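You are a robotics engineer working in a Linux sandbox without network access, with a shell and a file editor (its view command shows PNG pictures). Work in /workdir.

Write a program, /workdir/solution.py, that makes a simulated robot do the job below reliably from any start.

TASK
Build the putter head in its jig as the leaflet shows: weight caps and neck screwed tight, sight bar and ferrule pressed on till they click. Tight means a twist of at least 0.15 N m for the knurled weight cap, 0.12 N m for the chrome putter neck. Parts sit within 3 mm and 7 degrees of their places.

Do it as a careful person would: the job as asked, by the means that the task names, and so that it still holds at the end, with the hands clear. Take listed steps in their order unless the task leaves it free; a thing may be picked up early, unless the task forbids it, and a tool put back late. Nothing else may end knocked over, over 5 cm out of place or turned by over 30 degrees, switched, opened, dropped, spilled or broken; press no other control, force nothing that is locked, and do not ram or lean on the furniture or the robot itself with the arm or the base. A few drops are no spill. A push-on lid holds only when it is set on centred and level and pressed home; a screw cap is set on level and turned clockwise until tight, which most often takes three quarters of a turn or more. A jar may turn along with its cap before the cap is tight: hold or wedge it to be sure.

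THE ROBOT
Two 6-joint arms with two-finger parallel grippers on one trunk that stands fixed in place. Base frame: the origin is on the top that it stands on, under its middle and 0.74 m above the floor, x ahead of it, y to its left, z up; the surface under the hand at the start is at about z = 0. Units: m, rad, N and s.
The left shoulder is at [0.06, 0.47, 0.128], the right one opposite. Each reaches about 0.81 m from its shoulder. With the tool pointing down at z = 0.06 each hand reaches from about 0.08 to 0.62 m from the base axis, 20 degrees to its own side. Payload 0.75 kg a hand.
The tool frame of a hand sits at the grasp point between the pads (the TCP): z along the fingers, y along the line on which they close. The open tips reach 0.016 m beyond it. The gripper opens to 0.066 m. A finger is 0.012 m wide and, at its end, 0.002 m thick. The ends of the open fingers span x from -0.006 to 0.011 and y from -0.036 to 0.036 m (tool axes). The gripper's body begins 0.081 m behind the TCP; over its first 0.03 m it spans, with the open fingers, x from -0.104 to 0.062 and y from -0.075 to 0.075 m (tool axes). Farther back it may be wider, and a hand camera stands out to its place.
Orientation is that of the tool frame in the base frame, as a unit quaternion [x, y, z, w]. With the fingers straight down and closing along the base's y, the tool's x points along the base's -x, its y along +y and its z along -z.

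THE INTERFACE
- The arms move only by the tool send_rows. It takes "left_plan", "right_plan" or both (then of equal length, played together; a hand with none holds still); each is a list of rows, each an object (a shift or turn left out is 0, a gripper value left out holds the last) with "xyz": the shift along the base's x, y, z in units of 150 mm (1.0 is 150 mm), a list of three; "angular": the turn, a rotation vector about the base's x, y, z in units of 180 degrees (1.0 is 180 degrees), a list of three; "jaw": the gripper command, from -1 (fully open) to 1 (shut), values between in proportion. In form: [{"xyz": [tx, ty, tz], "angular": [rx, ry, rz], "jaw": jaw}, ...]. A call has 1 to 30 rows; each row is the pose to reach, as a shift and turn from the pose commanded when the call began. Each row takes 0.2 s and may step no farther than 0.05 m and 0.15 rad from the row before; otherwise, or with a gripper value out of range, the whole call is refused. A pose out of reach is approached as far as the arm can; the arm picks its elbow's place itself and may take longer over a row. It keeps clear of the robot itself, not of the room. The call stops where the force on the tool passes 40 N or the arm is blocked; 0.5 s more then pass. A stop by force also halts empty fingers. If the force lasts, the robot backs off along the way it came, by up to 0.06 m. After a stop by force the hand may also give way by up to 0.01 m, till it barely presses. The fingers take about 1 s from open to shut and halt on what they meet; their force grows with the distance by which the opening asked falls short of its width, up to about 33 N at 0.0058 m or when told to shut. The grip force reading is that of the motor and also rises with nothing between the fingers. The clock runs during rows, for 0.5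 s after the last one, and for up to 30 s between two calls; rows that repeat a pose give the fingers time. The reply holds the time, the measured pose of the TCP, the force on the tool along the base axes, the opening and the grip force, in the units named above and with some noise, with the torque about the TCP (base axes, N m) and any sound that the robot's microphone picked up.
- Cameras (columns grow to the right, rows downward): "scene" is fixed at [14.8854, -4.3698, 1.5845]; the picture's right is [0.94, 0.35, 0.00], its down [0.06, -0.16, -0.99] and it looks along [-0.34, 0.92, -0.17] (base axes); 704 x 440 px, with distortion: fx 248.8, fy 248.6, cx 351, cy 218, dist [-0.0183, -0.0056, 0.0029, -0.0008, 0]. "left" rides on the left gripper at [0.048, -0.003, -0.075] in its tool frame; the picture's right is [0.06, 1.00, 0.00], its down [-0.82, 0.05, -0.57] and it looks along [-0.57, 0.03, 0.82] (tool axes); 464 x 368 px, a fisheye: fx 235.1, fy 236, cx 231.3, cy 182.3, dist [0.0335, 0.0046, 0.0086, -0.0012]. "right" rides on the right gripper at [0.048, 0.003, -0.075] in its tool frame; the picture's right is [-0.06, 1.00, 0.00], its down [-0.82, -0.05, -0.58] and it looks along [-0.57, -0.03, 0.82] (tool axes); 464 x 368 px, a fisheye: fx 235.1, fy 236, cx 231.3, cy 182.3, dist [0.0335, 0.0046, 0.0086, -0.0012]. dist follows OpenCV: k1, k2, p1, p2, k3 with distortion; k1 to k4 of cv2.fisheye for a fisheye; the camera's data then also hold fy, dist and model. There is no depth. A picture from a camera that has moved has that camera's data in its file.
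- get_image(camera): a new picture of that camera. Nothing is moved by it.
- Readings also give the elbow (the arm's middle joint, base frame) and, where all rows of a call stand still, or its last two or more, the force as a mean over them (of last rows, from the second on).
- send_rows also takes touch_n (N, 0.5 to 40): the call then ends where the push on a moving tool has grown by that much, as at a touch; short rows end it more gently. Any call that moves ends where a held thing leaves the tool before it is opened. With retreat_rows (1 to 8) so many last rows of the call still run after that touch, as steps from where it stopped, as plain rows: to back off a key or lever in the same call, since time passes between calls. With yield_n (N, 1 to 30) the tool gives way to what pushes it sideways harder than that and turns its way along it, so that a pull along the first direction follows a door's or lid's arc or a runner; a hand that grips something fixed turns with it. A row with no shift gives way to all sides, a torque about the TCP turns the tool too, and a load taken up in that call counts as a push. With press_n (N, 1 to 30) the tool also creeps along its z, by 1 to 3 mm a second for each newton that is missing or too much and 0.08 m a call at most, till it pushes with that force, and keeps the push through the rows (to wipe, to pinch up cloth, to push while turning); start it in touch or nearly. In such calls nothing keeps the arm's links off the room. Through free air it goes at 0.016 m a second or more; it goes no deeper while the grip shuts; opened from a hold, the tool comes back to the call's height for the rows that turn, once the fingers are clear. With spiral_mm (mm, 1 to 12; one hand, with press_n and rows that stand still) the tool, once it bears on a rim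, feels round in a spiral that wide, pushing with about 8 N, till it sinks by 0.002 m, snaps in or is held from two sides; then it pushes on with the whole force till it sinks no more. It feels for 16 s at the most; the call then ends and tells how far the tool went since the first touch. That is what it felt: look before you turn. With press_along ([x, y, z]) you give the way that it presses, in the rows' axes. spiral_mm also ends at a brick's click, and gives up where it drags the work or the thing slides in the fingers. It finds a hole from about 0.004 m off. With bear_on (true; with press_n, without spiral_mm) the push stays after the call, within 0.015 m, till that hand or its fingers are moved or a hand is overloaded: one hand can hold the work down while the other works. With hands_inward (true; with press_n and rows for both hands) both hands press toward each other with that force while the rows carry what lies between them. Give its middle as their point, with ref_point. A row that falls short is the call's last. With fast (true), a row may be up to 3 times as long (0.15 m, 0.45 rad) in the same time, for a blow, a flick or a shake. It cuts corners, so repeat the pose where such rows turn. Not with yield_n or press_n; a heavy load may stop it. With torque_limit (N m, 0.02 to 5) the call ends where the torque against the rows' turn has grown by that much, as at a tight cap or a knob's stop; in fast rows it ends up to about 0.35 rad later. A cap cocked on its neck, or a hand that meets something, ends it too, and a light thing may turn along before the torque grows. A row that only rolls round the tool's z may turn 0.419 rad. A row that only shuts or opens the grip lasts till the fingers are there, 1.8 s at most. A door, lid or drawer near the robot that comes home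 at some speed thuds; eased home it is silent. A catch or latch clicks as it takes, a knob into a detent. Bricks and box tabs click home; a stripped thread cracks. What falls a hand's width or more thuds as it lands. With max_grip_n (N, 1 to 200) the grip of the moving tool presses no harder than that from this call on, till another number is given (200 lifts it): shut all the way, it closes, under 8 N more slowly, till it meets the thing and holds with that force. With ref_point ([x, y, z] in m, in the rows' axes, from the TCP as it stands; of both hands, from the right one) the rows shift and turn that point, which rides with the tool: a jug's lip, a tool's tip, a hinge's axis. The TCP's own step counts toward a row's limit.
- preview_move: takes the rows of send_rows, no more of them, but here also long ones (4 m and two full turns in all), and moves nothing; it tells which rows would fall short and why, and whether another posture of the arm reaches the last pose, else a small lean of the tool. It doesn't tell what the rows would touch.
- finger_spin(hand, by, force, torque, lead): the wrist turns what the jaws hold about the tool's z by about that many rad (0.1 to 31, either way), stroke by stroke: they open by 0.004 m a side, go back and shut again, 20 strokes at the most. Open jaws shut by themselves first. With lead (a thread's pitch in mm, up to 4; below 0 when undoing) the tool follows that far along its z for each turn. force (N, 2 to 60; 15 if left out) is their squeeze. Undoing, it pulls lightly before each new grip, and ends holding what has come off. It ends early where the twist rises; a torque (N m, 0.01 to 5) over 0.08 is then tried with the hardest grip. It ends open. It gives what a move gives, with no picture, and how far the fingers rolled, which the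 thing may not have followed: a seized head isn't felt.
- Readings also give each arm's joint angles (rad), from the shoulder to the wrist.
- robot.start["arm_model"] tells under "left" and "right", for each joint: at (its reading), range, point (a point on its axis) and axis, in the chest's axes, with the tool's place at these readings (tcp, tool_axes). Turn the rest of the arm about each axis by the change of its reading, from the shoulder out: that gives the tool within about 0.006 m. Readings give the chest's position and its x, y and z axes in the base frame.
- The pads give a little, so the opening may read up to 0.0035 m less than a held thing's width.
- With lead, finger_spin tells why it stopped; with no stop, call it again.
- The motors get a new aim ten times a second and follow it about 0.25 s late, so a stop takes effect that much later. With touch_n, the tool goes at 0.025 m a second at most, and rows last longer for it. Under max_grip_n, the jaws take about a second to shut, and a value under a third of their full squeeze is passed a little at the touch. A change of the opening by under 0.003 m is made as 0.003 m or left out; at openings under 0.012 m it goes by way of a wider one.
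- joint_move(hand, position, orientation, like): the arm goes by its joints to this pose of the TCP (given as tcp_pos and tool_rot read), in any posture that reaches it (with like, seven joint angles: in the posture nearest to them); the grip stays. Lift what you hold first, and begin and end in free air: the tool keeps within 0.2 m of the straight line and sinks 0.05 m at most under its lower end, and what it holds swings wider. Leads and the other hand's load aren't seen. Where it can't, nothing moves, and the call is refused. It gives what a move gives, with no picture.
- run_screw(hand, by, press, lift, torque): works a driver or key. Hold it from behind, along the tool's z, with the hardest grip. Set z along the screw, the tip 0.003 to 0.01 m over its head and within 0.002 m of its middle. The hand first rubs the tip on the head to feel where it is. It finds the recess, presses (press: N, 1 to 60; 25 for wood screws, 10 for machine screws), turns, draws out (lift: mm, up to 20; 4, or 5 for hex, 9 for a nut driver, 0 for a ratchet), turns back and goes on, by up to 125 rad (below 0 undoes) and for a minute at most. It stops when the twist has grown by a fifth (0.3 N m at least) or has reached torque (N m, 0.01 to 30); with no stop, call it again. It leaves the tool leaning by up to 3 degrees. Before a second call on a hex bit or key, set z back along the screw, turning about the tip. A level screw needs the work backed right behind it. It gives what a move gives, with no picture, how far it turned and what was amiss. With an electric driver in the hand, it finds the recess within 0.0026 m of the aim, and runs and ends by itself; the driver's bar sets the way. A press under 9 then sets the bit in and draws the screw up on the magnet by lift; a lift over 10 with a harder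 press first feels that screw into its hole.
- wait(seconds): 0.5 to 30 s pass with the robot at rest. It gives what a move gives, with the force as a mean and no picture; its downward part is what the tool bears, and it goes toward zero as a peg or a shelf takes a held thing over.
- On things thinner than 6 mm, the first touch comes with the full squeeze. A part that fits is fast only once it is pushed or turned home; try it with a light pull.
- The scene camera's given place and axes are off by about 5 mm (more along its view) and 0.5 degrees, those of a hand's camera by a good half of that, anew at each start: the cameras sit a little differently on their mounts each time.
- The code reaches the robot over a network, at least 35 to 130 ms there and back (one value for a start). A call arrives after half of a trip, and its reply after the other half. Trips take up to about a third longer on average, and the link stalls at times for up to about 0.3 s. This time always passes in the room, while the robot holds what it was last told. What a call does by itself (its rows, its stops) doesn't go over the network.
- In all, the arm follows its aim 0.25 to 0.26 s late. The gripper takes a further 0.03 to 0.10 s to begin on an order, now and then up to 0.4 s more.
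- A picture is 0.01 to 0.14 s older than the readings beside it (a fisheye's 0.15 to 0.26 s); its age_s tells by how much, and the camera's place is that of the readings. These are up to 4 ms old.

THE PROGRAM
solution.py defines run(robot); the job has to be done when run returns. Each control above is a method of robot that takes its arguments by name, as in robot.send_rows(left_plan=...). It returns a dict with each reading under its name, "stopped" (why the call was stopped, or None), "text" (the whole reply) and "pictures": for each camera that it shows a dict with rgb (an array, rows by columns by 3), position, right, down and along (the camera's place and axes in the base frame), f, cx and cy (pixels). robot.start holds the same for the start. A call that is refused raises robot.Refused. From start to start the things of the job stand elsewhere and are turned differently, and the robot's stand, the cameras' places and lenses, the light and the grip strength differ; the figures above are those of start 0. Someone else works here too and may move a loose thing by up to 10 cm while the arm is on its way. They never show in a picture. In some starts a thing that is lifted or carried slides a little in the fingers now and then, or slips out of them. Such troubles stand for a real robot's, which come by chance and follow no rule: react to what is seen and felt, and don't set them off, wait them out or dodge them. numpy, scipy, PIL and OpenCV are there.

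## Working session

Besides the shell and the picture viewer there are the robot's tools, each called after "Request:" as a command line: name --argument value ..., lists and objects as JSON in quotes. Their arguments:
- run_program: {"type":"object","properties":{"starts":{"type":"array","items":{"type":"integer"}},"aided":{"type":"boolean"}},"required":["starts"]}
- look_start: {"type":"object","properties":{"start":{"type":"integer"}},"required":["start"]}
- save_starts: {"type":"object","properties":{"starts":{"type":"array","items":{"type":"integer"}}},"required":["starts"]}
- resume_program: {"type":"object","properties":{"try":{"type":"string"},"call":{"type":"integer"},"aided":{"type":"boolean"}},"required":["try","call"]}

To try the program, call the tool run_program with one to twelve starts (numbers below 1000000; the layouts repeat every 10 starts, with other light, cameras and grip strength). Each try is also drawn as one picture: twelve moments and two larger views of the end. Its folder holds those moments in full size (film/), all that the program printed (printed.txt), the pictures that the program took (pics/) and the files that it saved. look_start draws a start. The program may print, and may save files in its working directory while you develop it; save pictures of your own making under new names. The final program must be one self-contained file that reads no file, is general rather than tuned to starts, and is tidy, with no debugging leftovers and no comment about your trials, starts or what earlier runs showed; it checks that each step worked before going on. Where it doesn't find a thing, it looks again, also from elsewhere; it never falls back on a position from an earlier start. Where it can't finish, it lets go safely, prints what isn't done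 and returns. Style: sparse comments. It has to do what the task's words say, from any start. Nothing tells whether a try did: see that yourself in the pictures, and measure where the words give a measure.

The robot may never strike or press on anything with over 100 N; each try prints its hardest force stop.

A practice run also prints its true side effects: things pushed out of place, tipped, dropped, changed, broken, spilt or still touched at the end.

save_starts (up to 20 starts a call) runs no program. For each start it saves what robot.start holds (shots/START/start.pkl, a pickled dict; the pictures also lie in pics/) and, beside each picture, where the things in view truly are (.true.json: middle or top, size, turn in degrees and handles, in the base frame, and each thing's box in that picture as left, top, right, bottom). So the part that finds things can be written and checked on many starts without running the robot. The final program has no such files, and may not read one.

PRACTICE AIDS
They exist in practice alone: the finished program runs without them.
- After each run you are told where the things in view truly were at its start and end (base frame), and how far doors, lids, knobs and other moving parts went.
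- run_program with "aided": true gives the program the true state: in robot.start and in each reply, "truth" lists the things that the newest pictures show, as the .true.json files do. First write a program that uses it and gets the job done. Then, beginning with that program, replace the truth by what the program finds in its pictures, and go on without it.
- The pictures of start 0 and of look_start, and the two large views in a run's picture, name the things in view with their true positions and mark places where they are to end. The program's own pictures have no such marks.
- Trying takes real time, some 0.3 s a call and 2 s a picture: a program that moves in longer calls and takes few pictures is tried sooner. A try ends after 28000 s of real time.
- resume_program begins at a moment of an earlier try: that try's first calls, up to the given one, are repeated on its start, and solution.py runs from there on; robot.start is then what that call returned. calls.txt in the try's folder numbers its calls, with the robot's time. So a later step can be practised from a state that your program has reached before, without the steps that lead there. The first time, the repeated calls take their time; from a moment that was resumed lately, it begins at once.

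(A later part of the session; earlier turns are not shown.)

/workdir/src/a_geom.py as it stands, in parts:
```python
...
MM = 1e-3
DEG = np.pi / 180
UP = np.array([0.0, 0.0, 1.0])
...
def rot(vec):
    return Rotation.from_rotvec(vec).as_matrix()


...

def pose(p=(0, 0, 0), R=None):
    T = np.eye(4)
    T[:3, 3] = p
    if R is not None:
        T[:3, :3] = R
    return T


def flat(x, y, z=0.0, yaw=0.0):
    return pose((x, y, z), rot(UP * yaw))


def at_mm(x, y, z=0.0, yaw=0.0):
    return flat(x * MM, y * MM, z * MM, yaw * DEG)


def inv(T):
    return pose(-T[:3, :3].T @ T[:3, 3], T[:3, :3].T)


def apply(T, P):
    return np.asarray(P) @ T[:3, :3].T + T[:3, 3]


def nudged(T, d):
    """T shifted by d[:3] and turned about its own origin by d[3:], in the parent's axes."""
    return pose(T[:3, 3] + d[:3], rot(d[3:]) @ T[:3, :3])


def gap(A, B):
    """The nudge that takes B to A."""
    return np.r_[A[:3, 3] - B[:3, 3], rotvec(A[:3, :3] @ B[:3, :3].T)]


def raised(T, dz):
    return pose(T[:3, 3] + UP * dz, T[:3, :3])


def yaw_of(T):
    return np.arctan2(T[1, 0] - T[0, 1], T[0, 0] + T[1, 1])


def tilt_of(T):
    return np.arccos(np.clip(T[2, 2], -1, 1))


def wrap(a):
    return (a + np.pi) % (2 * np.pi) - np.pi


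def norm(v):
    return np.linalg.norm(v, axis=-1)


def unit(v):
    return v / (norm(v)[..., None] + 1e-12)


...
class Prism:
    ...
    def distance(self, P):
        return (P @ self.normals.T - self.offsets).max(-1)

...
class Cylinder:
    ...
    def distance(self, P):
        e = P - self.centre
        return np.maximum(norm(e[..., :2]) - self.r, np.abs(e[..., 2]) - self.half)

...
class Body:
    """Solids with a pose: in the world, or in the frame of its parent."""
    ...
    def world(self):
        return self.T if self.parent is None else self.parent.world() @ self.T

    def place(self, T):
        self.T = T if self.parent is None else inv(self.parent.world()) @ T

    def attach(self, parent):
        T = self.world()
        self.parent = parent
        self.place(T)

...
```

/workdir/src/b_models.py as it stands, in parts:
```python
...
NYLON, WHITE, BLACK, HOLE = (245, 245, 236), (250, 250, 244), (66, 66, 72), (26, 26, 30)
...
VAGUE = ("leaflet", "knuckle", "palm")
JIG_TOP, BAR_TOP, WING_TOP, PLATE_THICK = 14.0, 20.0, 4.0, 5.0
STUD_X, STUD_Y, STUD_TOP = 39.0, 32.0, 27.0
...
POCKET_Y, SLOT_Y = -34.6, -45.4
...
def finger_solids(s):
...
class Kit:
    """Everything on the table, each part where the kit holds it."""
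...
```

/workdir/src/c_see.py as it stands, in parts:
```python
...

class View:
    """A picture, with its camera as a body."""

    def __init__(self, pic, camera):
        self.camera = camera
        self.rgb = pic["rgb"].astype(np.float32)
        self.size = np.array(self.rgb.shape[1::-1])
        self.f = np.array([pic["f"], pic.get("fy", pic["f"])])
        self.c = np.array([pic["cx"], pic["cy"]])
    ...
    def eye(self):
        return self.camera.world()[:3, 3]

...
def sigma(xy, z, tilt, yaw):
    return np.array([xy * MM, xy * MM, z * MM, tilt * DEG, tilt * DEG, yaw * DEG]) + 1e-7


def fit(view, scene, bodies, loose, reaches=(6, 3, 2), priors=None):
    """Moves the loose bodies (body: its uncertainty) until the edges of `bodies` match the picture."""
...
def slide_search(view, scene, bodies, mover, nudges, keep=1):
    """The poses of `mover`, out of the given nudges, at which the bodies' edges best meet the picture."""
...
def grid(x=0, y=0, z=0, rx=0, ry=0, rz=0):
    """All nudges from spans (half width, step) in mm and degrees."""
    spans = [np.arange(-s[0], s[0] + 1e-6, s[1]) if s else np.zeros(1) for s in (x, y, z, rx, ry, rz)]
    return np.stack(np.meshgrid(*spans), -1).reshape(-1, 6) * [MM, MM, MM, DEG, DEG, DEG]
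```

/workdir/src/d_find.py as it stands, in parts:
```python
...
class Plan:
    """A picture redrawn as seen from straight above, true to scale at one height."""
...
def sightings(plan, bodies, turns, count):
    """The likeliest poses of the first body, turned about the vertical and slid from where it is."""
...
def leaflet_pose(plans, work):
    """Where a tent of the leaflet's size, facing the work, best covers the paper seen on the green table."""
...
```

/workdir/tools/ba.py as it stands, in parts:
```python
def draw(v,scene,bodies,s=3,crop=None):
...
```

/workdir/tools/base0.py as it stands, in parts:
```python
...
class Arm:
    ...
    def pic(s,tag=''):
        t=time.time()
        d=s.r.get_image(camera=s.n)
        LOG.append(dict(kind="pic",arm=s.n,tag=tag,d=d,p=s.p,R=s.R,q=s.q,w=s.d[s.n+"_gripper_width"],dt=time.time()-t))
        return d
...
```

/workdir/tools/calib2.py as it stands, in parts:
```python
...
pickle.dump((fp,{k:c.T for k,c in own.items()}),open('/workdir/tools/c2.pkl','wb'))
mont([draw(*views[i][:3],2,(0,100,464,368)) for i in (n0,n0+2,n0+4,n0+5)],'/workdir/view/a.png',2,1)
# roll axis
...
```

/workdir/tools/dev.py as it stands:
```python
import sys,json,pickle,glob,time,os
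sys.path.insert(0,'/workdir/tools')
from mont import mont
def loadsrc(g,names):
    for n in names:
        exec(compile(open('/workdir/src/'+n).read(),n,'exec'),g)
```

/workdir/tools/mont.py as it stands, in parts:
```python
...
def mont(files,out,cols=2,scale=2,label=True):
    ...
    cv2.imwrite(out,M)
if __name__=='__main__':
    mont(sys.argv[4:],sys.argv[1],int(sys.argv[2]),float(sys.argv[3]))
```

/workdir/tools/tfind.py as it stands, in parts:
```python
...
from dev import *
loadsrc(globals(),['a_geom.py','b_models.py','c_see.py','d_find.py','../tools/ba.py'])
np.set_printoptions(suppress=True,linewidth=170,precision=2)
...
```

```bash
cd /workdir && git mv src/d_kin.py src/e_arm.py 2>/dev/null || mv src/d_kin.py tools/d_kin_old.py; cat > src/e_arm.py <<'E'


# ---------------------------------------------------------------- arms

class Failed(Exception):
    pass


class Chain:
    """Kinematics of one six-joint arm in the base frame."""
    JOINTS = [0, 1, 3, 4, 5, 6]

    def __init__(self, start, side):
        m = start["arm_model"][side]
        chest = pose(start["chest position"], np.array(start["chest axes"]).T)
        self.zero, self.range = (np.array(m[k], float)[self.JOINTS] for k in ("at", "range"))
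        self.points = apply(chest, np.array(m["point"])[self.JOINTS])
        self.axes = unit(np.array(m["axis"])[self.JOINTS]) @ chest[:3, :3].T
        self.tool = chest @ pose(m["tcp"], orthogonal(np.array(m["tool_axes"]).T))
        self.upright, points, axes = self.frames(np.zeros(6))
        self.shoulder, self.wrist = points[1], apply(inv(self.upright), points[4])
        self.links = points[2] - points[1], points[4] - points[2]
        self.signs = np.sign(axes[range(6), [2, 1, 1, 2, 1, 2]])

    def frames(self, q):
        """The tool's pose, and each joint's point and axis."""
        T, points, axes = np.eye(4), [], []
        for p, a, R in zip(self.points, self.axes, rot(self.axes * (q - self.zero)[:, None])):
            points.append(apply(T, p))
            axes.append(T[:3, :3] @ a)
            T = T @ pose(p - R @ p, R)
        return T @ self.tool, np.array(points), np.array(axes)

    def pose(self, q):
        return self.frames(q)[0]

    def jacobian(self, q):
        T, points, axes = self.frames(q)
        return T, np.vstack([np.cross(axes, T[:3, 3] - points).T, axes.T])

    def spare(self, goal):
        """How much farther the wrist could stretch."""
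        return norm(np.array(self.links)).sum() - norm(apply(goal, self.wrist) - self.shoulder)

    def solve(self, goal, near=None):
        """The elbow-up joint angles that reach the goal, or None."""
        to = apply(goal, self.wrist) - self.shoulder
        d, (a, b) = norm(to), norm(np.array(self.links))
        if not 0.1 < d < a + b - 0.3 * MM:
            return None
        heading, lean = np.arctan2(to[1], to[0]), np.arctan2(norm(to[:2]), to[2])
        upper = lean - np.arccos((a * a + d * d - b * b) / (2 * a * d)) - np.arctan2(*self.links[0][[0, 2]])
        fore = lean + np.arccos((b * b + d * d - a * a) / (2 * b * d)) - np.arctan2(*self.links[1][[0, 2]])
        hand = Rotation.from_euler("ZY", [heading, fore]).inv() * Rotation.from_matrix(goal[:3, :3] @ self.upright[:3, :3].T)
        q = np.r_[heading, upper, fore - upper, hand.as_euler("ZYZ")] * self.signs
        if near is not None:
            q = near + wrap(q - near)
        for _ in range(2):
            T, J = self.jacobian(q)
            q = q + np.linalg.solve(J.T @ J + 1e-7 * np.eye(6), J.T @ gap(goal, T))
        return q


TIP, PAD_MIDDLE, WIDEST = 16.15 * MM, 2.7 * MM, 66 * MM
STIFFNESS = np.array([52.0, 102.0, 102.0, 12.0, 16.0, 6.0])
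STILL = 0.25e-3


class Arm:
    """One arm. Its joints sag and stick, so each command leads the wanted angle by `sag` and `slack`."""

    def __init__(self, robot, side, start):
        self.robot, self.side = robot, side
        self.chain = Chain(start, side)
        self.offset, self.slack = np.zeros(6), np.zeros(6)
        self.tool = Body("tool", [])
        self.fingers, self.bodies = [], []
        for s in (1, -1):
            finger, knuckle = finger_solids(s)
            self.fingers.append(Body("finger", finger, None, self.tool))
            self.bodies += [self.fingers[-1], Body("knuckle", knuckle, None, self.fingers[-1])]
        self.camera = Body("camera", [], inv(self.chain.tool) @ camera_pose(start["pictures"][side]), self.tool)
        self.held, self.sounds = None, []
        self.read(start)
        self.aim = self.q + self.sag(self.q)

    def read(self, reply):
        self.reply = reply
        q = np.array(reply[self.side + "_joint angles"], float)[Chain.JOINTS]
        T, J = self.chain.jacobian(q)
        told = pose(reply[self.side + "_tcp_pos"], Rotation.from_quat(reply[self.side + "_tool_rot"]).as_matrix())
        trust = np.array([4.0, 4.0, 4.0, 0.4, 0.4, 0.4]) ** 2
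        self.q = q + np.linalg.solve((J.T * trust) @ J + np.eye(6), J.T @ (trust * gap(told, T)))
        self.force, self.torque = (np.array(reply[self.side + key], float) for key in ("_ft_force", "_wrist_torque"))
        self.width = reply[self.side + "_gripper_width"]
        self.tool.T = self.chain.pose(self.q + self.offset)
        for s, finger in zip((1, -1), self.fingers):
            finger.T = pose((0, s * self.width / 2, 0))

    def believe(self, T):
        """Takes T as the tool's true pose."""
        now, J = self.chain.jacobian(self.q + self.offset)
        for _ in range(4):
            self.offset = self.offset + np.linalg.solve(J.T @ J + 1e-5 * np.eye(6), J.T @ gap(T, now))
            now, J = self.chain.jacobian(self.q + self.offset)
        self.tool.T = now

    def angles(self, goal, near=None):
        """The readings at which the tool is truly at the goal, or None."""
        q = self.chain.solve(goal, near)
        if q is None:
            return None
        q = q - self.offset
        return q if ((q > self.chain.range[:, 0] + 0.04) & (q < self.chain.range[:, 1] - 0.04)).all() else None

    def levers(self, q):
        T, points, axes = self.chain.frames(q)
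        return np.einsum("ijk,ik->ij", np.cross(np.array([points[2], points[4], T[:3, 3]]) - points[:, None], UP), axes)

    def sag(self, q):
        weights = [[0, 0, 0], [22, 31, -2], [0, 0, 36], [0, 0, 16], [0, 0, 16], [0, 0, 0]]
        return (self.levers(q) * weights).sum(1) * 1e-3

    def play(self, q):
        return np.array([4.0, 1.5 + 22.4 * abs(self.levers(q)[1, 1]), 8.8, 2.0, 2.0, 5.0]) * 1e-3

    def send(self, aims, jaw=None, hold=1, **options):
        """Sends joint commands as rows, cut into steps and calls of the allowed size."""
        steps, last = [], self.aim
        for aim in aims:
            d = gap(self.chain.pose(aim), self.chain.pose(last))
            n = int(max(norm(d[:3]) / 0.04, norm(d[3:]) / 0.125, np.abs(aim - last).max() / 0.125)) + 1
            steps += list(np.linspace(last, aim, n + 1)[1:])
            last = aim
        steps += [last] * hold
        for first in range(0, len(steps), 30):
            origin, rows = self.chain.pose(self.aim), []
            for self.aim in steps[first:first + 30]:
                d = gap(self.chain.pose(self.aim), origin)
                rows.append({"xyz": (d[:3] / 0.15).tolist(), "angular": (d[3:] / np.pi).tolist()})
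                if jaw is not None:
                    rows[-1]["jaw"] = jaw
            self.read(self.robot.send_rows(**{self.side + "_plan": rows}, **options))
            if self.reply["stopped"]:
                self.resync()
                return False
        return True

    def resync(self):
        """Recovers the command from the motors' load, after the robot has changed it by itself."""
        T, points, axes = self.chain.frames(self.q)
        load = np.r_[np.cross(axes[:3], points[4] - points[:3]) @ self.force, axes[3:] @ self.torque]
        self.aim = self.q + self.sag(self.q) - load / STIFFNESS
        self.slack = np.clip(-load / STIFFNESS, -self.play(self.q), self.play(self.q))

    def follow(self, path, touching=False, **options):
        """Runs through joint angles; in free air it then learns where the command stands."""
        aims, slack, before = [], self.slack, self.q
        last = before
        for q in path:
            stride = q - last
            slack = np.where(np.abs(stride) > STILL, np.sign(stride) * self.play(q), slack)
            if not aims and np.abs(slack - self.slack).max() > 3e-3:
                aims.append(last + self.sag(last) + slack)
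            aims.append(q + self.sag(q) + slack)
            last = q
        if not self.send(aims, **options):
            return False
        self.slack = slack
        if not touching:
            play, rest = self.play(self.q), self.q + self.sag(self.q)
            moved = np.where(np.abs(stride) > 2e-3, stride, self.q - before)
            self.slack = np.where(np.abs(self.q - before) > 1.2e-3, np.sign(moved) * play, np.clip(self.aim - rest, -play, play))
            self.aim = rest + self.slack
        return True

    def line(self, goal, step=0.015, **options):
        d = gap(goal, self.tool.T)
        n = int(max(norm(d[:3]) / step, norm(d[3:]) / 0.1)) + 1
        path = [self.angles(nudged(self.tool.T, d * k / n), self.q) for k in range(1, n + 1)]
        if any(q is None for q in path):
            raise Failed(f"the {self.side} arm can't reach")
        return self.follow(path, **options)

    def settle(self, goal, within=0.25 * MM, tries=6):
        """Brings the fingertips to the goal; the last millimetre is left to the wrist, which sticks least."""
        for _ in range(tries):
            T, J = self.chain.jacobian(self.q + self.offset)
            d = gap(goal, T)
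            arm = T[:3, 2] * (TIP + 5 * MM)
            miss = np.r_[(d[:3] + np.cross(d[3:], arm))[:2], d[5] * 0.04]
            if abs(d[2]) > max(0.6 * MM, within) or norm(d[3:5]) > 0.6 * DEG or norm(miss[:2]) > max(1.5 * MM, within):
                self.line(goal)
            elif norm(miss) > within:
                wrist = np.vstack([(J[:3] + np.cross(J[3:].T, arm).T)[:2], J[5] * 0.04])[:, 3:]
                self.follow([self.q + np.r_[0, 0, 0, np.linalg.solve(wrist.T @ wrist + 1e-5 * np.eye(3), wrist.T @ miss)]])
            else:
                return

    def open(self, width=WIDEST):
        self.send([self.aim], jaw=float(np.clip(1 - 2 * width / WIDEST, -1, 1)), hold=2)

    def look(self):
        return View(self.robot.get_image(camera=self.side)["pictures"][self.side], self.camera)

    def calibrate(self, pic):
        """Finds the camera's place on the gripper from the fingers in its picture."""
        view, given = View(pic, self.camera), self.camera.T
        self.camera.T = slide_search(view, self.bodies, self.fingers, self.camera, grid(x=(7, 0.5), y=(7, 0.5), z=(6, 2)))[0]
        return fit(view, self.bodies, self.fingers, {self.camera: sigma(3, 3, 0.1, 0.1)}, (8, 4, 3, 2), {self.camera: given})
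E
python3 - <<'E'
s=open('/workdir/src/a_geom.py').read()
s=s.replace('''def pose(p=''','''def orthogonal(R):
    u, _, v = np.linalg.svd(R)
    return u @ v


def pose(p=''',1)
open('/workdir/src/a_geom.py','w').write(s)
s=open('/workdir/src/c_see.py').read()
s=s.replace('''class View:''','''def camera_pose(pic):
    return pose(pic["position"], orthogonal(np.c_[pic["right"], pic["down"], pic["along"]]))


class View:''',1)
open('/workdir/src/c_see.py','w').write(s)
E
cat > /tmp/t3.py <<'E'
import sys;sys.path.insert(0,'/workdir/tools')
from dev import *
loadsrc(globals(),['a_geom.py','b_models.py','c_see.py','d_find.py','e_arm.py'])
np.set_printoptions(suppress=True,linewidth=170,precision=2)
for s in (0,6,16,10,20,31):
  st=pickle.load(open(f'/workdir/shots/{s}/start.pkl','rb'))
  for side in('left','right'):
    a=Arm(None,side,st);T0=a.camera.T.copy();t=time.time();q=a.calibrate(st['pictures'][side])
    print(s,side,T0[:3,3]*1e3,a.camera.T[:3,3]*1e3,[np.round(x,2) for x in q.values()],round(time.time()-t,2),(a.angles(a.tool.T)-a.q)*1e3,a.sag(a.q)*1e3)
st=pickle.load(open(f'/workdir/shots/6/start.pkl','rb'));a=Arm(None,'right',st)
for l in pickle.load(open('/workdir/runs/007_start6/log.pkl','rb'))[2:40]:
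    if l['kind']!='rows' or l['arm']!='right':continue
    a.read(l['d']);qc=a.chain.solve(pose(l['cp'],l['cR']),a.q);a.resync()
    print((qc-a.q-a.sag(a.q))*1e3,(a.aim-a.q-a.sag(a.q))*1e3)
E
python3 /tmp/t3.py
```

```text
0 left [ 48.75  -1.39 -75.42] [ 42.56  -3.03 -70.46] [array([ 0.97, 88.43]), array([ 0.79, 89.42])] 0.14 [ 0. -0.  0. -0. -0.  0.] [  0.   -15.22 -10.46  -0.01   0.06   0.  ]
0 right [ 47.73   3.98 -75.55] [ 46.68   3.82 -76.9 ] [array([ 0.83, 79.  ]), array([ 0.98, 80.  ])] 0.14 [ 0. -0.  0. -0. -0.  0.] [  0.   -15.72 -10.55   0.     0.07   0.  ]
6 left [ 48.65  -1.05 -75.69] [ 47.47  -2.32 -76.85] [array([ 0.97, 79.44]), array([ 0.98, 79.44])] 0.14 [ 0. -0.  0.  0. -0.  0.] [  0.   -10.76 -10.62  -0.01   0.06   0.  ]
6 right [ 47.66   4.17 -75.63] [ 47.49   2.92 -75.27] [array([ 0.81, 80.45]), array([ 0.96, 81.  ])] 0.14 [ 0.  0.  0. -0. -0.  0.] [  0.    -4.7  -10.58  -0.     0.05   0.  ]
16 left [ 46.97  -1.87 -75.24] [ 47.15  -3.07 -72.05] [array([ 0.98, 85.  ]), array([ 0.98, 84.54])] 0.14 [ 0.  0. -0. -0.  0.  0.] [  0.   -10.84 -10.52  -0.01   0.07   0.  ]
16 right [ 47.25   3.08 -75.51] [ 45.19   1.4  -73.81] [array([ 0.83, 84.5 ]), array([ 0.94, 83.  ])] 0.14 [-0. -0.  0.  0. -0. -0.] [  0.    -7.5  -10.52  -0.01   0.06   0.  ]
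10 left [ 45.9   -2.85 -75.77] [ 46.19  -3.45 -75.44] [array([ 0.96, 81.48]), array([ 0.6 , 82.05])] 0.14 [ 0. -0.  0. -0. -0.  0.] [  0.   -14.37 -10.65  -0.     0.07   0.  ]
10 right [ 46.77   2.29 -75.77] [ 46.13   1.03 -78.58] [array([ 0.74, 77.42]), array([ 0.97, 79.  ])] 0.14 [-0. -0.  0.  0. -0. -0.] [  0.   -15.86 -10.65  -0.     0.06   0.  ]
20 left [ 46.84  -1.24 -75.62] [ 45.85  -5.12 -73.25] [array([ 0.96, 85.05]), array([ 0.69, 84.04])] 0.14 [ 0. -0.  0. -0. -0.  0.] [  0.   -14.13 -10.64  -0.     0.07   0.  ]
20 right [ 47.     3.58 -75.35] [ 46.22   4.95 -72.36] [array([ 0.58, 85.91]), array([ 0.97, 85.42])] 0.14 [-0. -0.  0.  0. -0. -0.] [  0.   -14.52 -10.57   0.01   0.07   0.  ]
31 left [ 46.56  -1.73 -75.62] [ 45.16  -6.23 -78.7 ] [array([ 0.93, 78.97]), array([ 0.97, 76.41])] 0.14 [-0. -0.  0. -0. -0. -0.] [  0.   -10.79 -10.6   -0.01   0.06   0.  ]
31 right [ 46.58   2.9  -75.36] [ 43.4    4.69 -72.86] [array([ 0.88, 84.44]), array([ 0.98, 87.  ])] 0.14 [-0. -0.  0.  0. -0. -0.] [  0.    -7.78 -10.59   0.     0.06   0.  ]
[  1.17  23.89 -12.69   5.42   8.09  -3.97] [-0.01  8.97 -8.83  5.7   6.29  1.26]
[  1.03  22.7  -10.66   5.3    7.74  -3.69] [  2.44   6.76 -10.18   1.43   5.75  -1.81]
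[  1.25  22.65 -10.72   4.58   7.73  -3.65] [ 8.19  3.27 -7.69  8.34  5.21 -1.54]
[ 1.39 22.17 -9.61  2.79  6.35 -3.58] [ 4.55  5.29 -6.15  3.11  7.13 -1.8 ]
[ 1.33 22.04 -9.37  4.59  6.41 -3.67] [ 6.16  7.86 -2.41 -3.66 -3.15  7.53]
[ 0.76 20.92 -7.67  2.44  5.9  -3.68] [ 0.73  6.08 -6.17  3.41  6.1  -0.99]
[ 0.55 20.82 -7.41  3.98  6.1  -3.73] [-0.47  2.74 -4.5  -2.82 -3.71  8.33]
[ 0.72 20.74 -7.78  4.12  7.71 -3.7 ] [12.99  4.91 -0.41 -5.31 -3.69  8.24]
[-2.04 -6.46 14.18 12.94 -8.53 -7.47] [  2.52 -18.85   6.27  -0.13  -4.98  10.27]
[ -4.46  -3.1    8.04  11.05   1.73 -14.57] [ -2.98 -10.57   7.03  -7.19   0.8  -21.58]
[-2.38  0.72  1.93  2.18  6.68 -5.46] [ -5.87 -16.79   2.1   -6.39   5.02 -14.91]
[  2.19   2.49   1.51 -10.15  -2.16   6.62] [-8.91 -9.69 -3.1   3.58  4.58 -8.5 ]
[  5.75   2.4    3.59 -10.65 -11.53   3.7 ] [  3.19  -3.75  -7.8   -5.55   1.76 -14.8 ]
[  5.27   2.45  11.35 -11.22 -23.55   6.75] [  2.08   2.6  -10.18   2.02  -2.36  -8.67]
```

```bash
cd /workdir && df -h . | tail -1 && python3 - <<'E'
s=open('/workdir/src/e_arm.py').read()
a=s.index('    def resync(self):');b=s.index('    def follow(')
s=s[:a]+'''    def resync(self):
        """Guesses the command anew after the robot has changed it by itself."""
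        self.aim, self.slack = self.q + self.sag(self.q), np.zeros(6)

'''+s[b:]
s=s.replace("sigma(3, 3, 0.1, 0.1)","sigma(3, 3, 0.2, 0.2)")
s+='''
    def outline(self, q, width):
        """Points on the fingers, and spheres round the rest of the arm, with their radii."""
        T, points, axes = self.chain.frames(q + self.offset)
        fingers = np.vstack([(FINGER_POINTS + [0, width / 2, 0]) * [1, s, 1] for s in (1, -1)])
        along = np.linspace(0, 1, 24)[:, None]
        upper = rot(axes[1] * -0.197 * self.chain.signs[1]) @ (points[2] - points[1]) * 0.98
        links = [(points[1] + along * upper, 0.02), (points[2] + along * (points[4] - points[2]), 0.036),
                 (points[4] + 0.45 * along[::3] * (T[:3, 3] - points[4]), 0.036), (apply(T, PALM_POINTS), 0.006)]
        return apply(T, fingers), np.vstack([p for p, _ in links]), np.concatenate([np.full(len(p), r) for p, r in links])

    def room(self, q, width, things):
        """The least gap to the things and the table: of the fingers, and of the rest of the arm."""
        fingers, centres, radii = self.outline(q, width)
        P = np.vstack([fingers, centres])
        d = np.min([P[:, 2] + 2 * MM] + [b.distance(P) for b in things], axis=0)
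        return d[:len(fingers)].min(), (d[len(fingers):] - radii).min()
'''
s=s.replace('''STILL = 0.25e-3
''','''STILL = 0.25e-3
FINGER_POINTS = np.vstack([np.linspace(s.starts[:4], s.starts[4:8], 10).reshape(-1, 3) for s in sum(finger_solids(1), [])[:2]])
FINGER_POINTS = np.vstack([FINGER_POINTS, (FINGER_POINTS[::2] + FINGER_POINTS[1::2]) / 2])
PALM_POINTS = np.array([(x, y, z) for x in range(-100, 63, 16) for y in range(-75, 76, 15) for z in (-83, -111)
                        if abs(y) <= 30 or abs(x) <= 36] + [(x, y, -64) for x in (36, 56) for y in (-14, 0, 14)]) * MM
''')
open('/workdir/src/e_arm.py','w').write(s)
E
cat > src/f_cell.py <<'E'


# ---------------------------------------------------------------- ways to hold each part

# Where the fingertips go in the part's frame (mm), the heading of the closing line (degrees), the width there.
GRIPS = {
    "frame": [((0, -12, 7), 0, 13.6)],
    "damper": [((0, 0, 8), 90, 10), ((0, 0, 8), 0, 40)],
    "face insert": [((0, 0, 15), 90, 4)],
    "brass ring": [((0, 0, 2.5), 0, 26)],
    "red ring": [((0, 0, 2.5), 0, 26)],
    "weight cap": [((0, 0, 3), 0, 24)],
    "crown plate": [((0, 24, 1), 0, 34)],
    "sight bar": [((0, 0, 4.5), 0, 10), ((0, 0, 4.5), 90, 54)],
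    "neck": [((0, 0, 14), 0, 14)],
    "ferrule": [((0, 0, 5), 0, 14)],
}
ROUND = ("brass ring", "red ring", "weight cap", "neck", "ferrule")
REVERSIBLE = ("damper", "face insert", "sight bar")
SCREWED = ("weight cap", "neck")
DOWN = np.diag([-1.0, 1.0, -1.0])
HOVER = 0.045


class Hold:
    """The tool's pose in the frame of the part that it grips."""

    def __init__(self, name, tips, closing, width, lean, cost):
        R = rot(UP * (closing - 90) * DEG) @ rot([0, -lean * DEG, 0]) @ DOWN
        tips = np.array(tips) * MM + UP * 5 * MM * abs(np.sin(lean * DEG))
        self.T = pose(tips - R @ [0 if name in SCREWED and not lean else PAD_MIDDLE, 0, TIP], R)
        self.width, self.lean = width * MM, lean
        self.cost = cost + 0.08 * abs(lean) + 0.5 * (lean > 0) + 0.7 * (lean != 0)


def holds(name):
    return [Hold(name, tips, closing + flip, width, lean, 0.7 * k) for k, (tips, closing, width) in enumerate(GRIPS[name])
            for flip in ((0,) if name in ROUND else (0, 180)) for lean in (0, -12, 12, -20, 20, -28, 28, -35, 35, -42, 42)]


def likenesses(name, T):
    """The poses that are as good as T, with a slight liking for T itself."""
    turns = range(0, 360, 30) if name in ROUND else (0, 180) if name in REVERSIBLE else (0,)
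    return [(T @ at_mm(0, 0, 0, a), 0.5 * (name in REVERSIBLE and a > 0)) for a in turns]


def agreed(result):
    return sum(share * weight for share, weight in result.values()) / (sum(weight for _, weight in result.values()) + 5)


# ---------------------------------------------------------------- the work cell

class Cell:
    def __init__(self, robot):
        self.robot, self.kit = robot, Kit()
        self.arms = [Arm(robot, side, robot.start) for side in ("right", "left")]
        self.fixtures = [self.kit.leaflet, Body("mast", [Cylinder(0, 0, 50, 0, 700, BLACK)])]
        self.bases = [Body("base", [Cylinder(0, 0, 115, 0, 25, BLACK)], flat(*arm.chain.shoulder[:2])) for arm in self.arms]
        self.offsets = {}

    def scene(self, arm):
        return self.kit.bodies + [self.kit.leaflet] + arm.bodies

    def survey(self):
        for arm in self.arms:
            arm.calibrate(self.robot.start["pictures"][arm.side])
        pic = self.robot.start["pictures"]["scene"]
        view = View(pic, Body("camera", [], camera_pose(pic)))
        plan = Plan(view, [], (0.3, 0), np.array([0.42, 0.7]), 0.004, 0.01)
        for stand in self.kit.stands:
            family, found = self.kit.family(stand), []
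            for stand.T in sightings(plan, family, np.arange(0, 360, 7.5) * DEG, 4):
                found.append((agreed(fit(view, family, family, {stand: sigma(6, 0, 0, 5)}, (7, 4, 2))), stand.T))
            score, stand.T = max(found, key=lambda f: f[0])
            note("survey", stand.name, score, show(stand.T))  # dev
        self.kit.leaflet.T, _ = leaflet_pose([Plan(view, self.kit.bodies, (0.45, 0), np.array([0.6, 0.8]), 0.005)], self.kit.jig.T[:2, 3])

    # ------------------------------------------------------------ planning

    def obstacles(self, *but):
        return [b for b in self.kit.bodies if b not in but] + self.fixtures + self.bases

    def effort(self, arm, T, width, part):
        """How awkward it is to come down to this tool pose; infinite where it can't be done."""
        spare = min(arm.chain.spare(T), arm.chain.spare(raised(T, HOVER)))
        q = arm.angles(T) if spare > 6 * MM else None
        if q is None or abs(q[5]) > 2.8 or q[4] < 0.25:
            return np.inf
        things = [b for b in self.obstacles(part) if b in self.fixtures or norm(b.world()[:2, 3] - T[:2, 3]) < 0.3]
        fingers, rest = arm.room(q, width + 5 * MM, things)
        if fingers < 0.3 * MM or rest < -10 * MM:
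            return np.inf
        return 2 / (1 + fingers / MM) + max(0, 1 - rest / 0.03) ** 2 * 3 + max(0, 1 - spare / 0.03) ** 2 * 3 + 0.2 * q[5] ** 2

    def easiest(self, arm, hold, part, poses):
        return min(((self.effort(arm, T @ hold.T, hold.width, part) + cost, T) for T, cost in poses), key=lambda c: c[0])

    def carry_plan(self, part, starts, ends, limit=np.inf):
        """The easiest way for one arm to take the part from one of some poses to one of some others."""
        best = (limit,)
        for hold in sorted(holds(part.name), key=lambda h: h.cost):
            for arm in self.arms:
                if hold.cost < best[0]:
                    first, start = self.easiest(arm, hold, part, starts)
                    if hold.cost + first < best[0]:
                        second, end = self.easiest(arm, hold, part, ends)
                        if hold.cost + first + second < best[0]:
                            best = (hold.cost + first + second, arm, hold, start, end)
        return best

    def free_spots(self, part, count=3):
        """Bare places on the table that both arms reach."""
        P = np.array([(x, y, 0.004) for x in np.arange(0.08, 0.46, 0.02) for y in np.arange(-0.2, 0.2, 0.02)])
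        size = max(norm(s.centre[:2]) + s.radius for s in part.solids)
        room = np.min([b.distance(P) for b in self.obstacles(part)], axis=0) - size
        spare = np.min([[arm.chain.spare(pose(p + UP * HOVER, DOWN)) for p in P] for arm in self.arms], axis=0)
        score = np.minimum(room, 0.04) + np.minimum(spare, 0.04) - 0.1 * norm(P - self.kit.jig.T[:3, 3])
        score[room < 0.012] = -np.inf
        spots = []
        while len(spots) < count and score.max() > -np.inf:
            spots.append(P[score.argmax()])
            score[norm(P - spots[-1]) < 0.05] = -np.inf
        return spots

    def next_carry(self, part, seat):
        """The arm, hold, start and end of the next carry, and whether it ends at the seat or on the table."""
        starts = likenesses(part.name, part.world())[:None if part.name in ROUND else 1]
        ends = likenesses(part.name, seat)
        cost, *plan = self.carry_plan(part, starts, ends)
        seats = True
        if part.name != "face insert":
            for x, y, _ in self.free_spots(part) if cost > 5 else ():
                for yaw in (0,) if part.name in ROUND else (0, 90, 180, 270):
                    stop = likenesses(part.name, flat(x, y, 0, yaw_of(seat) + yaw * DEG))[:len(starts)]
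                    second = self.carry_plan(part, stop, ends, cost - 3)
                    first = self.carry_plan(part, starts, stop, cost - 3 - second[0]) if len(second) > 1 else second
                    if len(first) > 1:
                        cost, plan, seats = first[0] + second[0] + 3, first[1:], False
        if not plan:
            raise Failed(f"no arm reaches the {part.name} and its place")
        note("plan", part.name, plan[0].side, "lean", plan[1].lean, "cost", cost, seats, show(plan[2] @ plan[1].T), show(plan[3] @ plan[1].T))  # dev
        return *plan, seats

    # ------------------------------------------------------------ moving about

    def route(self, arm, q, height):
        """Joint angles from here to q, lifted so that the hand clears everything on the way."""
        things = self.obstacles(arm.held)
        best = (-np.inf, None)
        for lift, pull in ((0, 0), (0.03, 0), (0.06, 0.03), (0.1, 0.06), (0.16, 0.1), (0.24, 0.12)):
            path = []
            count = int(np.abs(q - arm.q).max() / 0.1) + 4
            for k in np.linspace(0, 1, count + 1)[1:-1]:
                step = arm.q + k * (q - arm.q)
                T = arm.chain.pose(step + arm.offset)
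                arch = min(1.0, 4 * k, 4 * (1 - k))
                T[2, 3] = max(T[2, 3], arm.tool.T[2, 3] * (1 - k) + height * k) + lift * arch
                inward = unit((arm.chain.shoulder - T[:3, 3]) * [1, 1, 0])
                T[:3, 3] += inward * max(pull * arch, 2 * (4 * MM - arm.chain.spare(T)))
                lifted = arm.angles(T, step)
                path.append(step if lifted is None else lifted)
            near = np.linspace(0, 1, 3)[1:, None]
            checks = np.vstack([a + near * (b - a) for a, b in zip([arm.q] + path, path + [q])])
            hang = 0.02 if arm.held else 0
            room = np.array([min(f - hang, r) for f, r in (arm.room(c, arm.width, things) for c in checks)])
            margin = (room - np.minimum(0.025, np.linspace(room[0], room[-1], len(room)) - 0.004)).min()
            if margin > best[0]:
                best = (margin, path)
            if margin >= 0:
                break
        note("route", arm.side, lift, best[0] / MM, room.min() / MM)  # dev
        return best[1] + [q]

    def travel(self, arm, goal, jaw=None):
        other = self.arms[arm is self.arms[0]]
        if norm(other.tool.T[:2, 3] - goal[:2, 3]) < 0.45 and other.side not in self.parked:
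            self.park(other)
        self.parked.discard(arm.side)
        q = arm.angles(goal)
        if q is None or not arm.follow(self.route(arm, q, goal[2, 3]), jaw=jaw):
            raise Failed(f"the {arm.side} arm didn't get through")

    parked = set()

    def park(self, arm):
        outward = np.sign(arm.chain.shoulder[1])
        T = pose(arm.chain.shoulder * [1, 1, 0] + [0.27, 0.1 * outward, 0.2], rot(UP * 0.35 * outward) @ DOWN)
        arm.follow(self.route(arm, arm.angles(T), T[2, 3]))
        self.parked.add(arm.side)

    # ------------------------------------------------------------ seeing

    def orient(self, arm, view, stand, wide=False):
        """Corrects the arm's pose by a stand in its picture."""
        marks, scene, prior = self.kit.family(stand), self.scene(arm), arm.tool.T
        if wide:
            arm.tool.T = slide_search(view, scene, marks, arm.tool, grid(x=(27, 3), y=(27, 3), z=(10, 5), rz=(6, 3)))[0]
        result = fit(view, scene, marks, {arm.tool: sigma(8, 8, 3, 3)}, (8, 5, 3, 2) if wide else (5, 3, 2), {arm.tool: prior})
        note("orient", arm.side, stand.name, agreed(result), show6(gap(arm.tool.T, prior)))  # dev
        arm.believe(arm.tool.T)
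        self.offsets[arm.side, stand] = arm.offset
        return agreed(result)

    def refine(self, arm, view, part, loose, nudges=None):
        """Corrects a part's pose; returns how well the picture shows it."""
        scene, home, found = self.scene(arm), part.T, []
        for k, part.T in enumerate([home] + ([] if nudges is None else slide_search(view, scene, [part], part, nudges, 2))):
            share, weight = fit(view, scene, [part], {part: loose}, (4, 2, 2))[part]
            found.append((share + 0.08 * (k == 0), share, part.T))
        _, share, part.T = max(found, key=lambda f: f[0])
        note("refine", part.name, [round(f[1], 2) for f in found], weight, show6(gap(part.T, home)))  # dev
        return share

    def stand_of(self, body):
        return body if body.parent is None else self.stand_of(body.parent)

    def go_over(self, arm, goal, stand, jaw=None):
        arm.offset = self.offsets.get((arm.side, stand), arm.offset)
        arm.read(arm.reply)
        self.travel(arm, goal, jaw)
E
cat > tools/devtail.py <<'E'


import pickle, time, traceback
np.set_printoptions(suppress=True, linewidth=200, precision=2)
CALLS, SNAPS, CELL = [], [], []


def show(T):
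    flip = T[2, 2] < 0
    S = T @ pose(R=DOWN) if flip else T
    return "(%.1f %.1f %.1f y%.1f t%.1f)" % (*(T[:3, 3] / MM), yaw_of(S) / DEG, tilt_of(S) / DEG)


def show6(d):
    return "[%.2f %.2f %.2f | %.2f %.2f %.2f]" % (*(d[:3] / MM), *(d[3:] / DEG))


def note(*a):
    print("#%d" % len(CALLS), *[("%.2f" % x if isinstance(x, (float, np.floating)) else [round(float(y), 2) for y in x] if isinstance(x, list) else x) for x in a])


def snap(arm, tag):
    c = CELL[0]
    n = max(i for i, k in enumerate(CALLS) if k[0] == "get_image") + 1
    SNAPS.append(dict(n=n, side=arm.side, tag=tag, cam=arm.camera.T.copy(), tool=arm.tool.T.copy(), width=arm.width, q=arm.q.copy(),
                      bodies=[b.world().copy() for b in c.kit.bodies + [c.kit.leaflet]], held=c.kit.bodies.index(arm.held) if arm.held else None))


class Recorder:
    def __init__(self, robot):
        self.robot, self.start, self.Refused = robot, robot.start, robot.Refused

    def __getattr__(self, name):
        def call(**k):
            r = getattr(self.robot, name)(**k)
            CALLS.append((name, k, {a: b for a, b in r.items() if a != "pictures"}))
            extra = [l for l in r["text"].split("\n") if not l.startswith(("time", "left", "right", "chest", "head"))]
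            if name != "get_image" and (extra or r["stopped"]):
                note("REPLY", name, r["stopped"], "|", " / ".join(extra))
            return r
        return call


real_run = run
real_init = Cell.__init__


def init(self, robot):
    CELL.append(self)
    real_init(self, robot)


Cell.__init__ = init


def run(robot):
    t = time.process_time()
    try:
        real_run(Recorder(robot))
    except Exception:
        print(traceback.format_exc())
    pickle.dump(dict(calls=CALLS, snaps=SNAPS), open("log.pkl", "wb"))
    print("calls", len(CALLS), "pics", sum(c[0] == "get_image" for c in CALLS), "cpu %.0f" % (time.process_time() - t))
E
cat > tools/build.py <<'E'
import sys,glob,re
mode=sys.argv[1] if len(sys.argv)>1 else 'dev'
files=sorted(glob.glob('/workdir/src/*.py'))+sys.argv[2:]
s=''.join(open(f).read() for f in files)
if mode=='final':
    s=''.join(l for l in s.splitlines(True) if not l.rstrip().endswith('# dev'))
else:
    s+=open('/workdir/tools/devtail.py').read()
compile(s,'solution.py','exec')
open('/workdir/solution.py','w').write(s);print(len(s.splitlines()),'lines')
E
cat > tools/snaps.py <<'E'
"""usage: snaps.py RUN n[,n..] [cols scale x0 y0 x1 y1]; n = picture call number"""
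import sys;sys.path.insert(0,'/workdir/tools')
from dev import *
loadsrc(globals(),['a_geom.py','b_models.py','c_see.py','d_find.py','e_arm.py','../tools/ba.py'])
def rundir(r): return glob.glob(f'/workdir/runs/{int(r):03d}_*')[0]
def loadpic(d,n,side):
    j=json.load(open(f'{d}/pics/{n:03d}_{side}.json'));j['rgb']=cv2.imread(f'{d}/pics/{n:03d}_{side}.png')[...,::-1].copy();return j
def restore(d,s):
    kit=Kit();tool=Body('tool',[],s['tool'].copy());B=kit.bodies+[kit.leaflet]
    for b,T in zip(B,s['bodies']): b.parent=None;b.T=T.copy()
    if s['held'] is not None: B[s['held']].attach(tool)
    H=[]
    for g in (1,-1):
        f,k=finger_solids(g);H.append(Body('finger',f,pose((0,g*s['width']/2,0)),tool));H.append(Body('knuckle',k,None,H[-1]))
    return View(loadpic(d,s['n'],s['side']),Body('camera',[],s['cam'],tool)),kit,B+H,tool
if __name__=='__main__':
    d=rundir(sys.argv[1]);S={s['n']:s for s in pickle.load(open(d+'/log.pkl','rb'))['snaps']}
    a=[float(x) for x in sys.argv[3:]];a+=[3,3,130,20,340,220][len(a):];ims=[]
    for n in sys.argv[2].split(','):
        raw=n.endswith('r');s=S[int(n.rstrip('r'))];v,kit,scene,tool=restore(d,s)
        im=draw(v,scene,[b for b in scene if b.name not in VAGUE][:1 if raw else None] ,int(a[1]),[int(x) for x in a[2:]]).copy()
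        if raw: im=cv2.resize(((v.rgb/255)**0.75*255).astype(np.uint8)[int(a[3]):int(a[5]),int(a[2]):int(a[4]),::-1],None,fx=int(a[1]),fy=int(a[1]),interpolation=cv2.INTER_CUBIC)
        cv2.putText(im,f"{s['n']} {s['tag']}",(4,14),0,0.5,(0,255,255),1);ims.append(im)
    mont(ims,'/workdir/view/a.png',int(a[0]),1)
E
cat > tools/x1.py <<'E'


def fingers_loose():
    return np.array([1.0 * MM, 0.4 * MM, 1.0 * MM, 0.7 * DEG, 1.5 * DEG, 0.7 * DEG])


def pick(self, arm, part, hold, start):
    part.place(start)
    stand = self.stand_of(part)
    mark = stand if stand in self.kit.stands else self.kit.jig
    self.go_over(arm, raised(start @ hold.T, HOVER), mark, -1)
    for k, height in enumerate((0.02, 0.0)):
        view = arm.look()
        self.orient(arm, view, mark, wide=k == 0)
        if part is not mark:
            self.refine(arm, view, part, sigma(2, 0, 0, 0 if part.name in ROUND else 3), grid(x=(8, 1), y=(8, 1)))
        snap(arm, "pick " + part.name)
        goal = raised(part.world() @ hold.T, height)
        if k:
            arm.open(min(WIDEST, hold.width + 12 * MM))
            arm.line(raised(goal, 0.004), 0.008)
        arm.line(goal, 0.008)
        note(" err", show6(gap(arm.tool.T, goal)))
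    arm.settle(goal, 0.4 * MM)
    note(" settled", show6(gap(arm.tool.T, goal)))
    arm.send([arm.aim], jaw=1.0, hold=2)
    note("shut", arm.width / MM, arm.reply[arm.side + "_gripper_force"], show6(gap(arm.tool.T, goal)), arm.force)
    view = arm.look()
    self.orient(arm, view, mark)
    part.attach(arm.tool)
    arm.held = part
    self.refine(arm, view, part, fingers_loose())
    note(" in hand vs plan", show6(gap(part.T, inv(hold.T))))
    snap(arm, "shut " + part.name)
    arm.line(raised(arm.tool.T, 0.015), 0.005)
    arm.line(raised(arm.tool.T, HOVER - 0.012))
    note("lifted", arm.width / MM, arm.force)


def align(self, arm, part, seat, entry, mark):
    self.go_over(arm, raised(seat, entry + 0.025) @ inv(part.T), mark)
    for k, height in enumerate((0.008, 0.002, 0.002)):
        view = arm.look()
        self.orient(arm, view, mark, wide=k == 0)
        self.refine(arm, view, part, fingers_loose(), grid(x=(5, 1), z=(5, 1), ry=(8, 4)) if k == 0 else None)
        snap(arm, "over " + part.name)
        goal = raised(seat, entry + height) @ inv(part.T)
        if k < 2:
            arm.line(goal, 0.008)
        note(" err", show6(gap(arm.tool.T, goal)), arm.width / MM)
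        if k:
            arm.settle(goal)
            note(" settled", show6(gap(part.world(), raised(seat, entry + height))))


def report(self, arm, part, seat, mark, tag):
    view = arm.look()
    self.orient(arm, view, mark)
    self.refine(arm, view, part, fingers_loose() if arm.held else sigma(2, 2, 2, 0 if part.name in ROUND else 2))
    snap(arm, tag + " " + part.name)
    d = gap(part.world(), seat)
    note("REPORT", tag, part.name, show6(np.r_[d[:3] @ seat[:3, :3], d[3:] @ seat[:3, :3]]), arm.force)


def lower(self, arm, part, seat, depth):
    goal = raised(seat, depth) @ inv(part.T)
    arm.line(goal, 0.003, touching=True)
    note("lowered", show6(gap(arm.tool.T, goal)), arm.force, arm.torque)


def release(self, arm, part, hold, parent):
    arm.open(hold.width + 6 * MM)
    part.attach(parent)
    arm.held = None
    arm.line(raised(arm.tool.T, 0.03), 0.008)
    arm.open()


def carry(self, part, parent, local, entry, depth, after=None):
    while True:
        seat = parent.world() @ local
        arm, hold, start, end, seats = self.next_carry(part, seat)
        pick(self, arm, part, hold, start)
        align(self, arm, part, end, entry * MM if seats else 0.002, self.kit.jig)
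        lower(self, arm, part, end, depth * MM if seats else -0.001)
        report(self, arm, part, end, self.kit.jig, "held")
        if after and seats:
            after(arm, part, end)
        release(self, arm, part, hold, parent if seats else None)
        part.place(end)
        report(self, arm, part, end, self.kit.jig, "free")
        if seats:
            return


def spin(torque):
    def go(arm, part, end):
        for k in range(3):
            r = arm.robot.finger_spin(hand=arm.side, by=12, force=15, torque=torque, lead=1.0)
            before = arm.tool.T
            T = part.world()
            arm.read(r)
            arm.resync()
            part.place(T)
            note("spin", show6(gap(arm.tool.T, before)), arm.width / MM, arm.torque)
            if "twist" in r["text"] or "tight" in r["text"]:
                break
    return go


def run(robot):
    self = Cell(robot)
    self.survey()
    kit = self.kit
    for arm in self.arms:
        self.park(arm)
    carry(self, kit.frame, kit.jig, at_mm(0, 5, JIG_TOP), 10, -1)
    carry(self, kit.damper, kit.frame, at_mm(0, POCKET_Y, 6), 14, 7)
    carry(self, kit.insert, kit.frame, at_mm(0, SLOT_Y, 2), 18, 4)
    for rings, z in ((kit.brass, WING_TOP), (kit.red, WING_TOP + 8)):
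        for ring, s in zip(rings, (1, -1)):
            carry(self, ring, kit.frame, at_mm(s * STUD_X, STUD_Y, z), STUD_TOP - z, 1)
    for cap, s in zip(kit.caps, (1, -1)):
        carry(self, cap, kit.frame, at_mm(s * STUD_X, STUD_Y, 20), STUD_TOP - 20, 0, spin(0.18))
    for arm in self.arms:
        self.park(arm)
E
python3 tools/build.py dev tools/x1.py
cat > tools/fake.py <<'E'
"""Dry run: ideal kinematics, start pictures only; catches crashes and shows the plans."""
import sys,pickle,numpy as np
g={};exec(compile(open('/workdir/solution.py').read(),'solution.py','exec'),g);globals().update(g)
for s in sys.argv[1:]:
    st=pickle.load(open(f'/workdir/shots/{s}/start.pkl','rb'))
    class R: start=st;Refused=Exception
    c=Cell(R());c.survey();kit=c.kit;t=time.time()
    def go(part,parent,local):
        for _ in range(2):
            arm,hold,a,b,seats=c.next_carry(part,parent.world()@local)
            part.parent=None;part.T=b
            if seats: part.attach(parent);return
    go(kit.frame,kit.jig,at_mm(0,5,14));go(kit.damper,kit.frame,at_mm(0,POCKET_Y,6));go(kit.insert,kit.frame,at_mm(0,SLOT_Y,2))
    for P,z in((kit.brass,4),(kit.red,12),(kit.caps,20)):
        for p,k in zip(P,(1,-1)): go(p,kit.frame,at_mm(39*k,32,z))
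    go(kit.plate,kit.frame,at_mm(0,-34,20));go(kit.bar,kit.frame,at_mm(0,11,25));go(kit.neck,kit.frame,at_mm(45,-34,25));go(kit.ferrule,kit.frame,at_mm(45,-34,67))
    print(s,time.time()-t)
E
python3 tools/fake.py 6 10
```

```text
/dev/vda        252G  1.6G   80G   2% /
1341 lines
#0 survey jig 0.74 (279.9 -131.1 -0.0 y-90.1 t0.0)
#0 survey frame 0.60 (167.7 24.4 -0.0 y-75.3 t0.0)
#0 survey peg board 0.77 (308.9 -360.7 -0.0 y-84.1 t0.0)
#0 survey plate rest 0.86 (212.8 190.4 -0.0 y-80.8 t0.0)
#0 plan frame right lean 0 cost 0.90 True (158.7 22.1 23.1 y14.7 t0.0) (275.6 -131.1 37.1 y-0.1 t0.0)Traceback (most recent call last):
  File "/workdir/tools/fake.py", line 13, in <module>
    go(kit.frame,kit.jig,at_mm(0,5,14));go(kit.damper,kit.frame,at_mm(0,POCKET_Y,6));go(kit.insert,kit.frame,at_mm(0,SLOT_Y,2))
                                        ~~^^^^^^^^^^^^^^^^^^^^^^^^^^^^^^^^^^^^^^^^^^
  File "/workdir/tools/fake.py", line 10, in go
    arm,hold,a,b,seats=c.next_carry(part,parent.world()@local)
                       ~~~~~~~~~~~~^^^^^^^^^^^^^^^^^^^^^^^^^^^
  File "solution.py", line 1072, in next_carry
    raise Failed(f"no arm reaches the {part.name} and its place")
Failed: no arm reaches the damper and its place
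```

```bash
cd /workdir && python3 - <<'E'
s=open('tools/x1.py').read()
s=s.replace("self.next_carry(part, seat)\n","self.next_carry(part, raised(seat, max(0, depth) * MM))\n        end = raised(end, -max(0, depth) * MM * seats)\n")
open('tools/x1.py','w').write(s)
s=open('tools/fake.py').read()
s=s.replace("at_mm(0,POCKET_Y,6)","at_mm(0,POCKET_Y,13)").replace("at_mm(0,SLOT_Y,2)","at_mm(0,SLOT_Y,6)")
open('tools/fake.py','w').write(s)
E
python3 tools/build.py dev tools/x1.py; python3 tools/fake.py 6 10
```

```text
1342 lines
#0 survey jig 0.74 (279.9 -131.1 -0.0 y-90.1 t0.0)
#0 survey frame 0.60 (167.7 24.4 -0.0 y-75.3 t0.0)
#0 survey peg board 0.77 (308.9 -360.7 -0.0 y-84.1 t0.0)
#0 survey plate rest 0.86 (212.8 190.4 -0.0 y-80.8 t0.0)
#0 plan frame right lean 0 cost 0.90 True (158.7 22.1 23.1 y14.7 t0.0) (275.6 -131.1 37.1 y-0.1 t0.0)
#0 plan damper right lean 0 cost 1.54 True (365.1 -296.9 32.1 y95.9 t0.0) (250.3 -128.4 51.1 y89.9 t0.0)Traceback (most recent call last):
  File "/workdir/tools/fake.py", line 13, in <module>
    go(kit.frame,kit.jig,at_mm(0,5,14));go(kit.damper,kit.frame,at_mm(0,POCKET_Y,13));go(kit.insert,kit.frame,at_mm(0,SLOT_Y,6))
                                                                                      ~~^^^^^^^^^^^^^^^^^^^^^^^^^^^^^^^^^^^^^^^^
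  File "/workdir/tools/fake.py", line 10, in go
    arm,hold,a,b,seats=c.next_carry(part,parent.world()@local)
                       ~~~~~~~~~~~~^^^^^^^^^^^^^^^^^^^^^^^^^^^
  File "solution.py", line 1072, in next_carry
    raise Failed(f"no arm reaches the {part.name} and its place")
Failed: no arm reaches the face insert and its place
```

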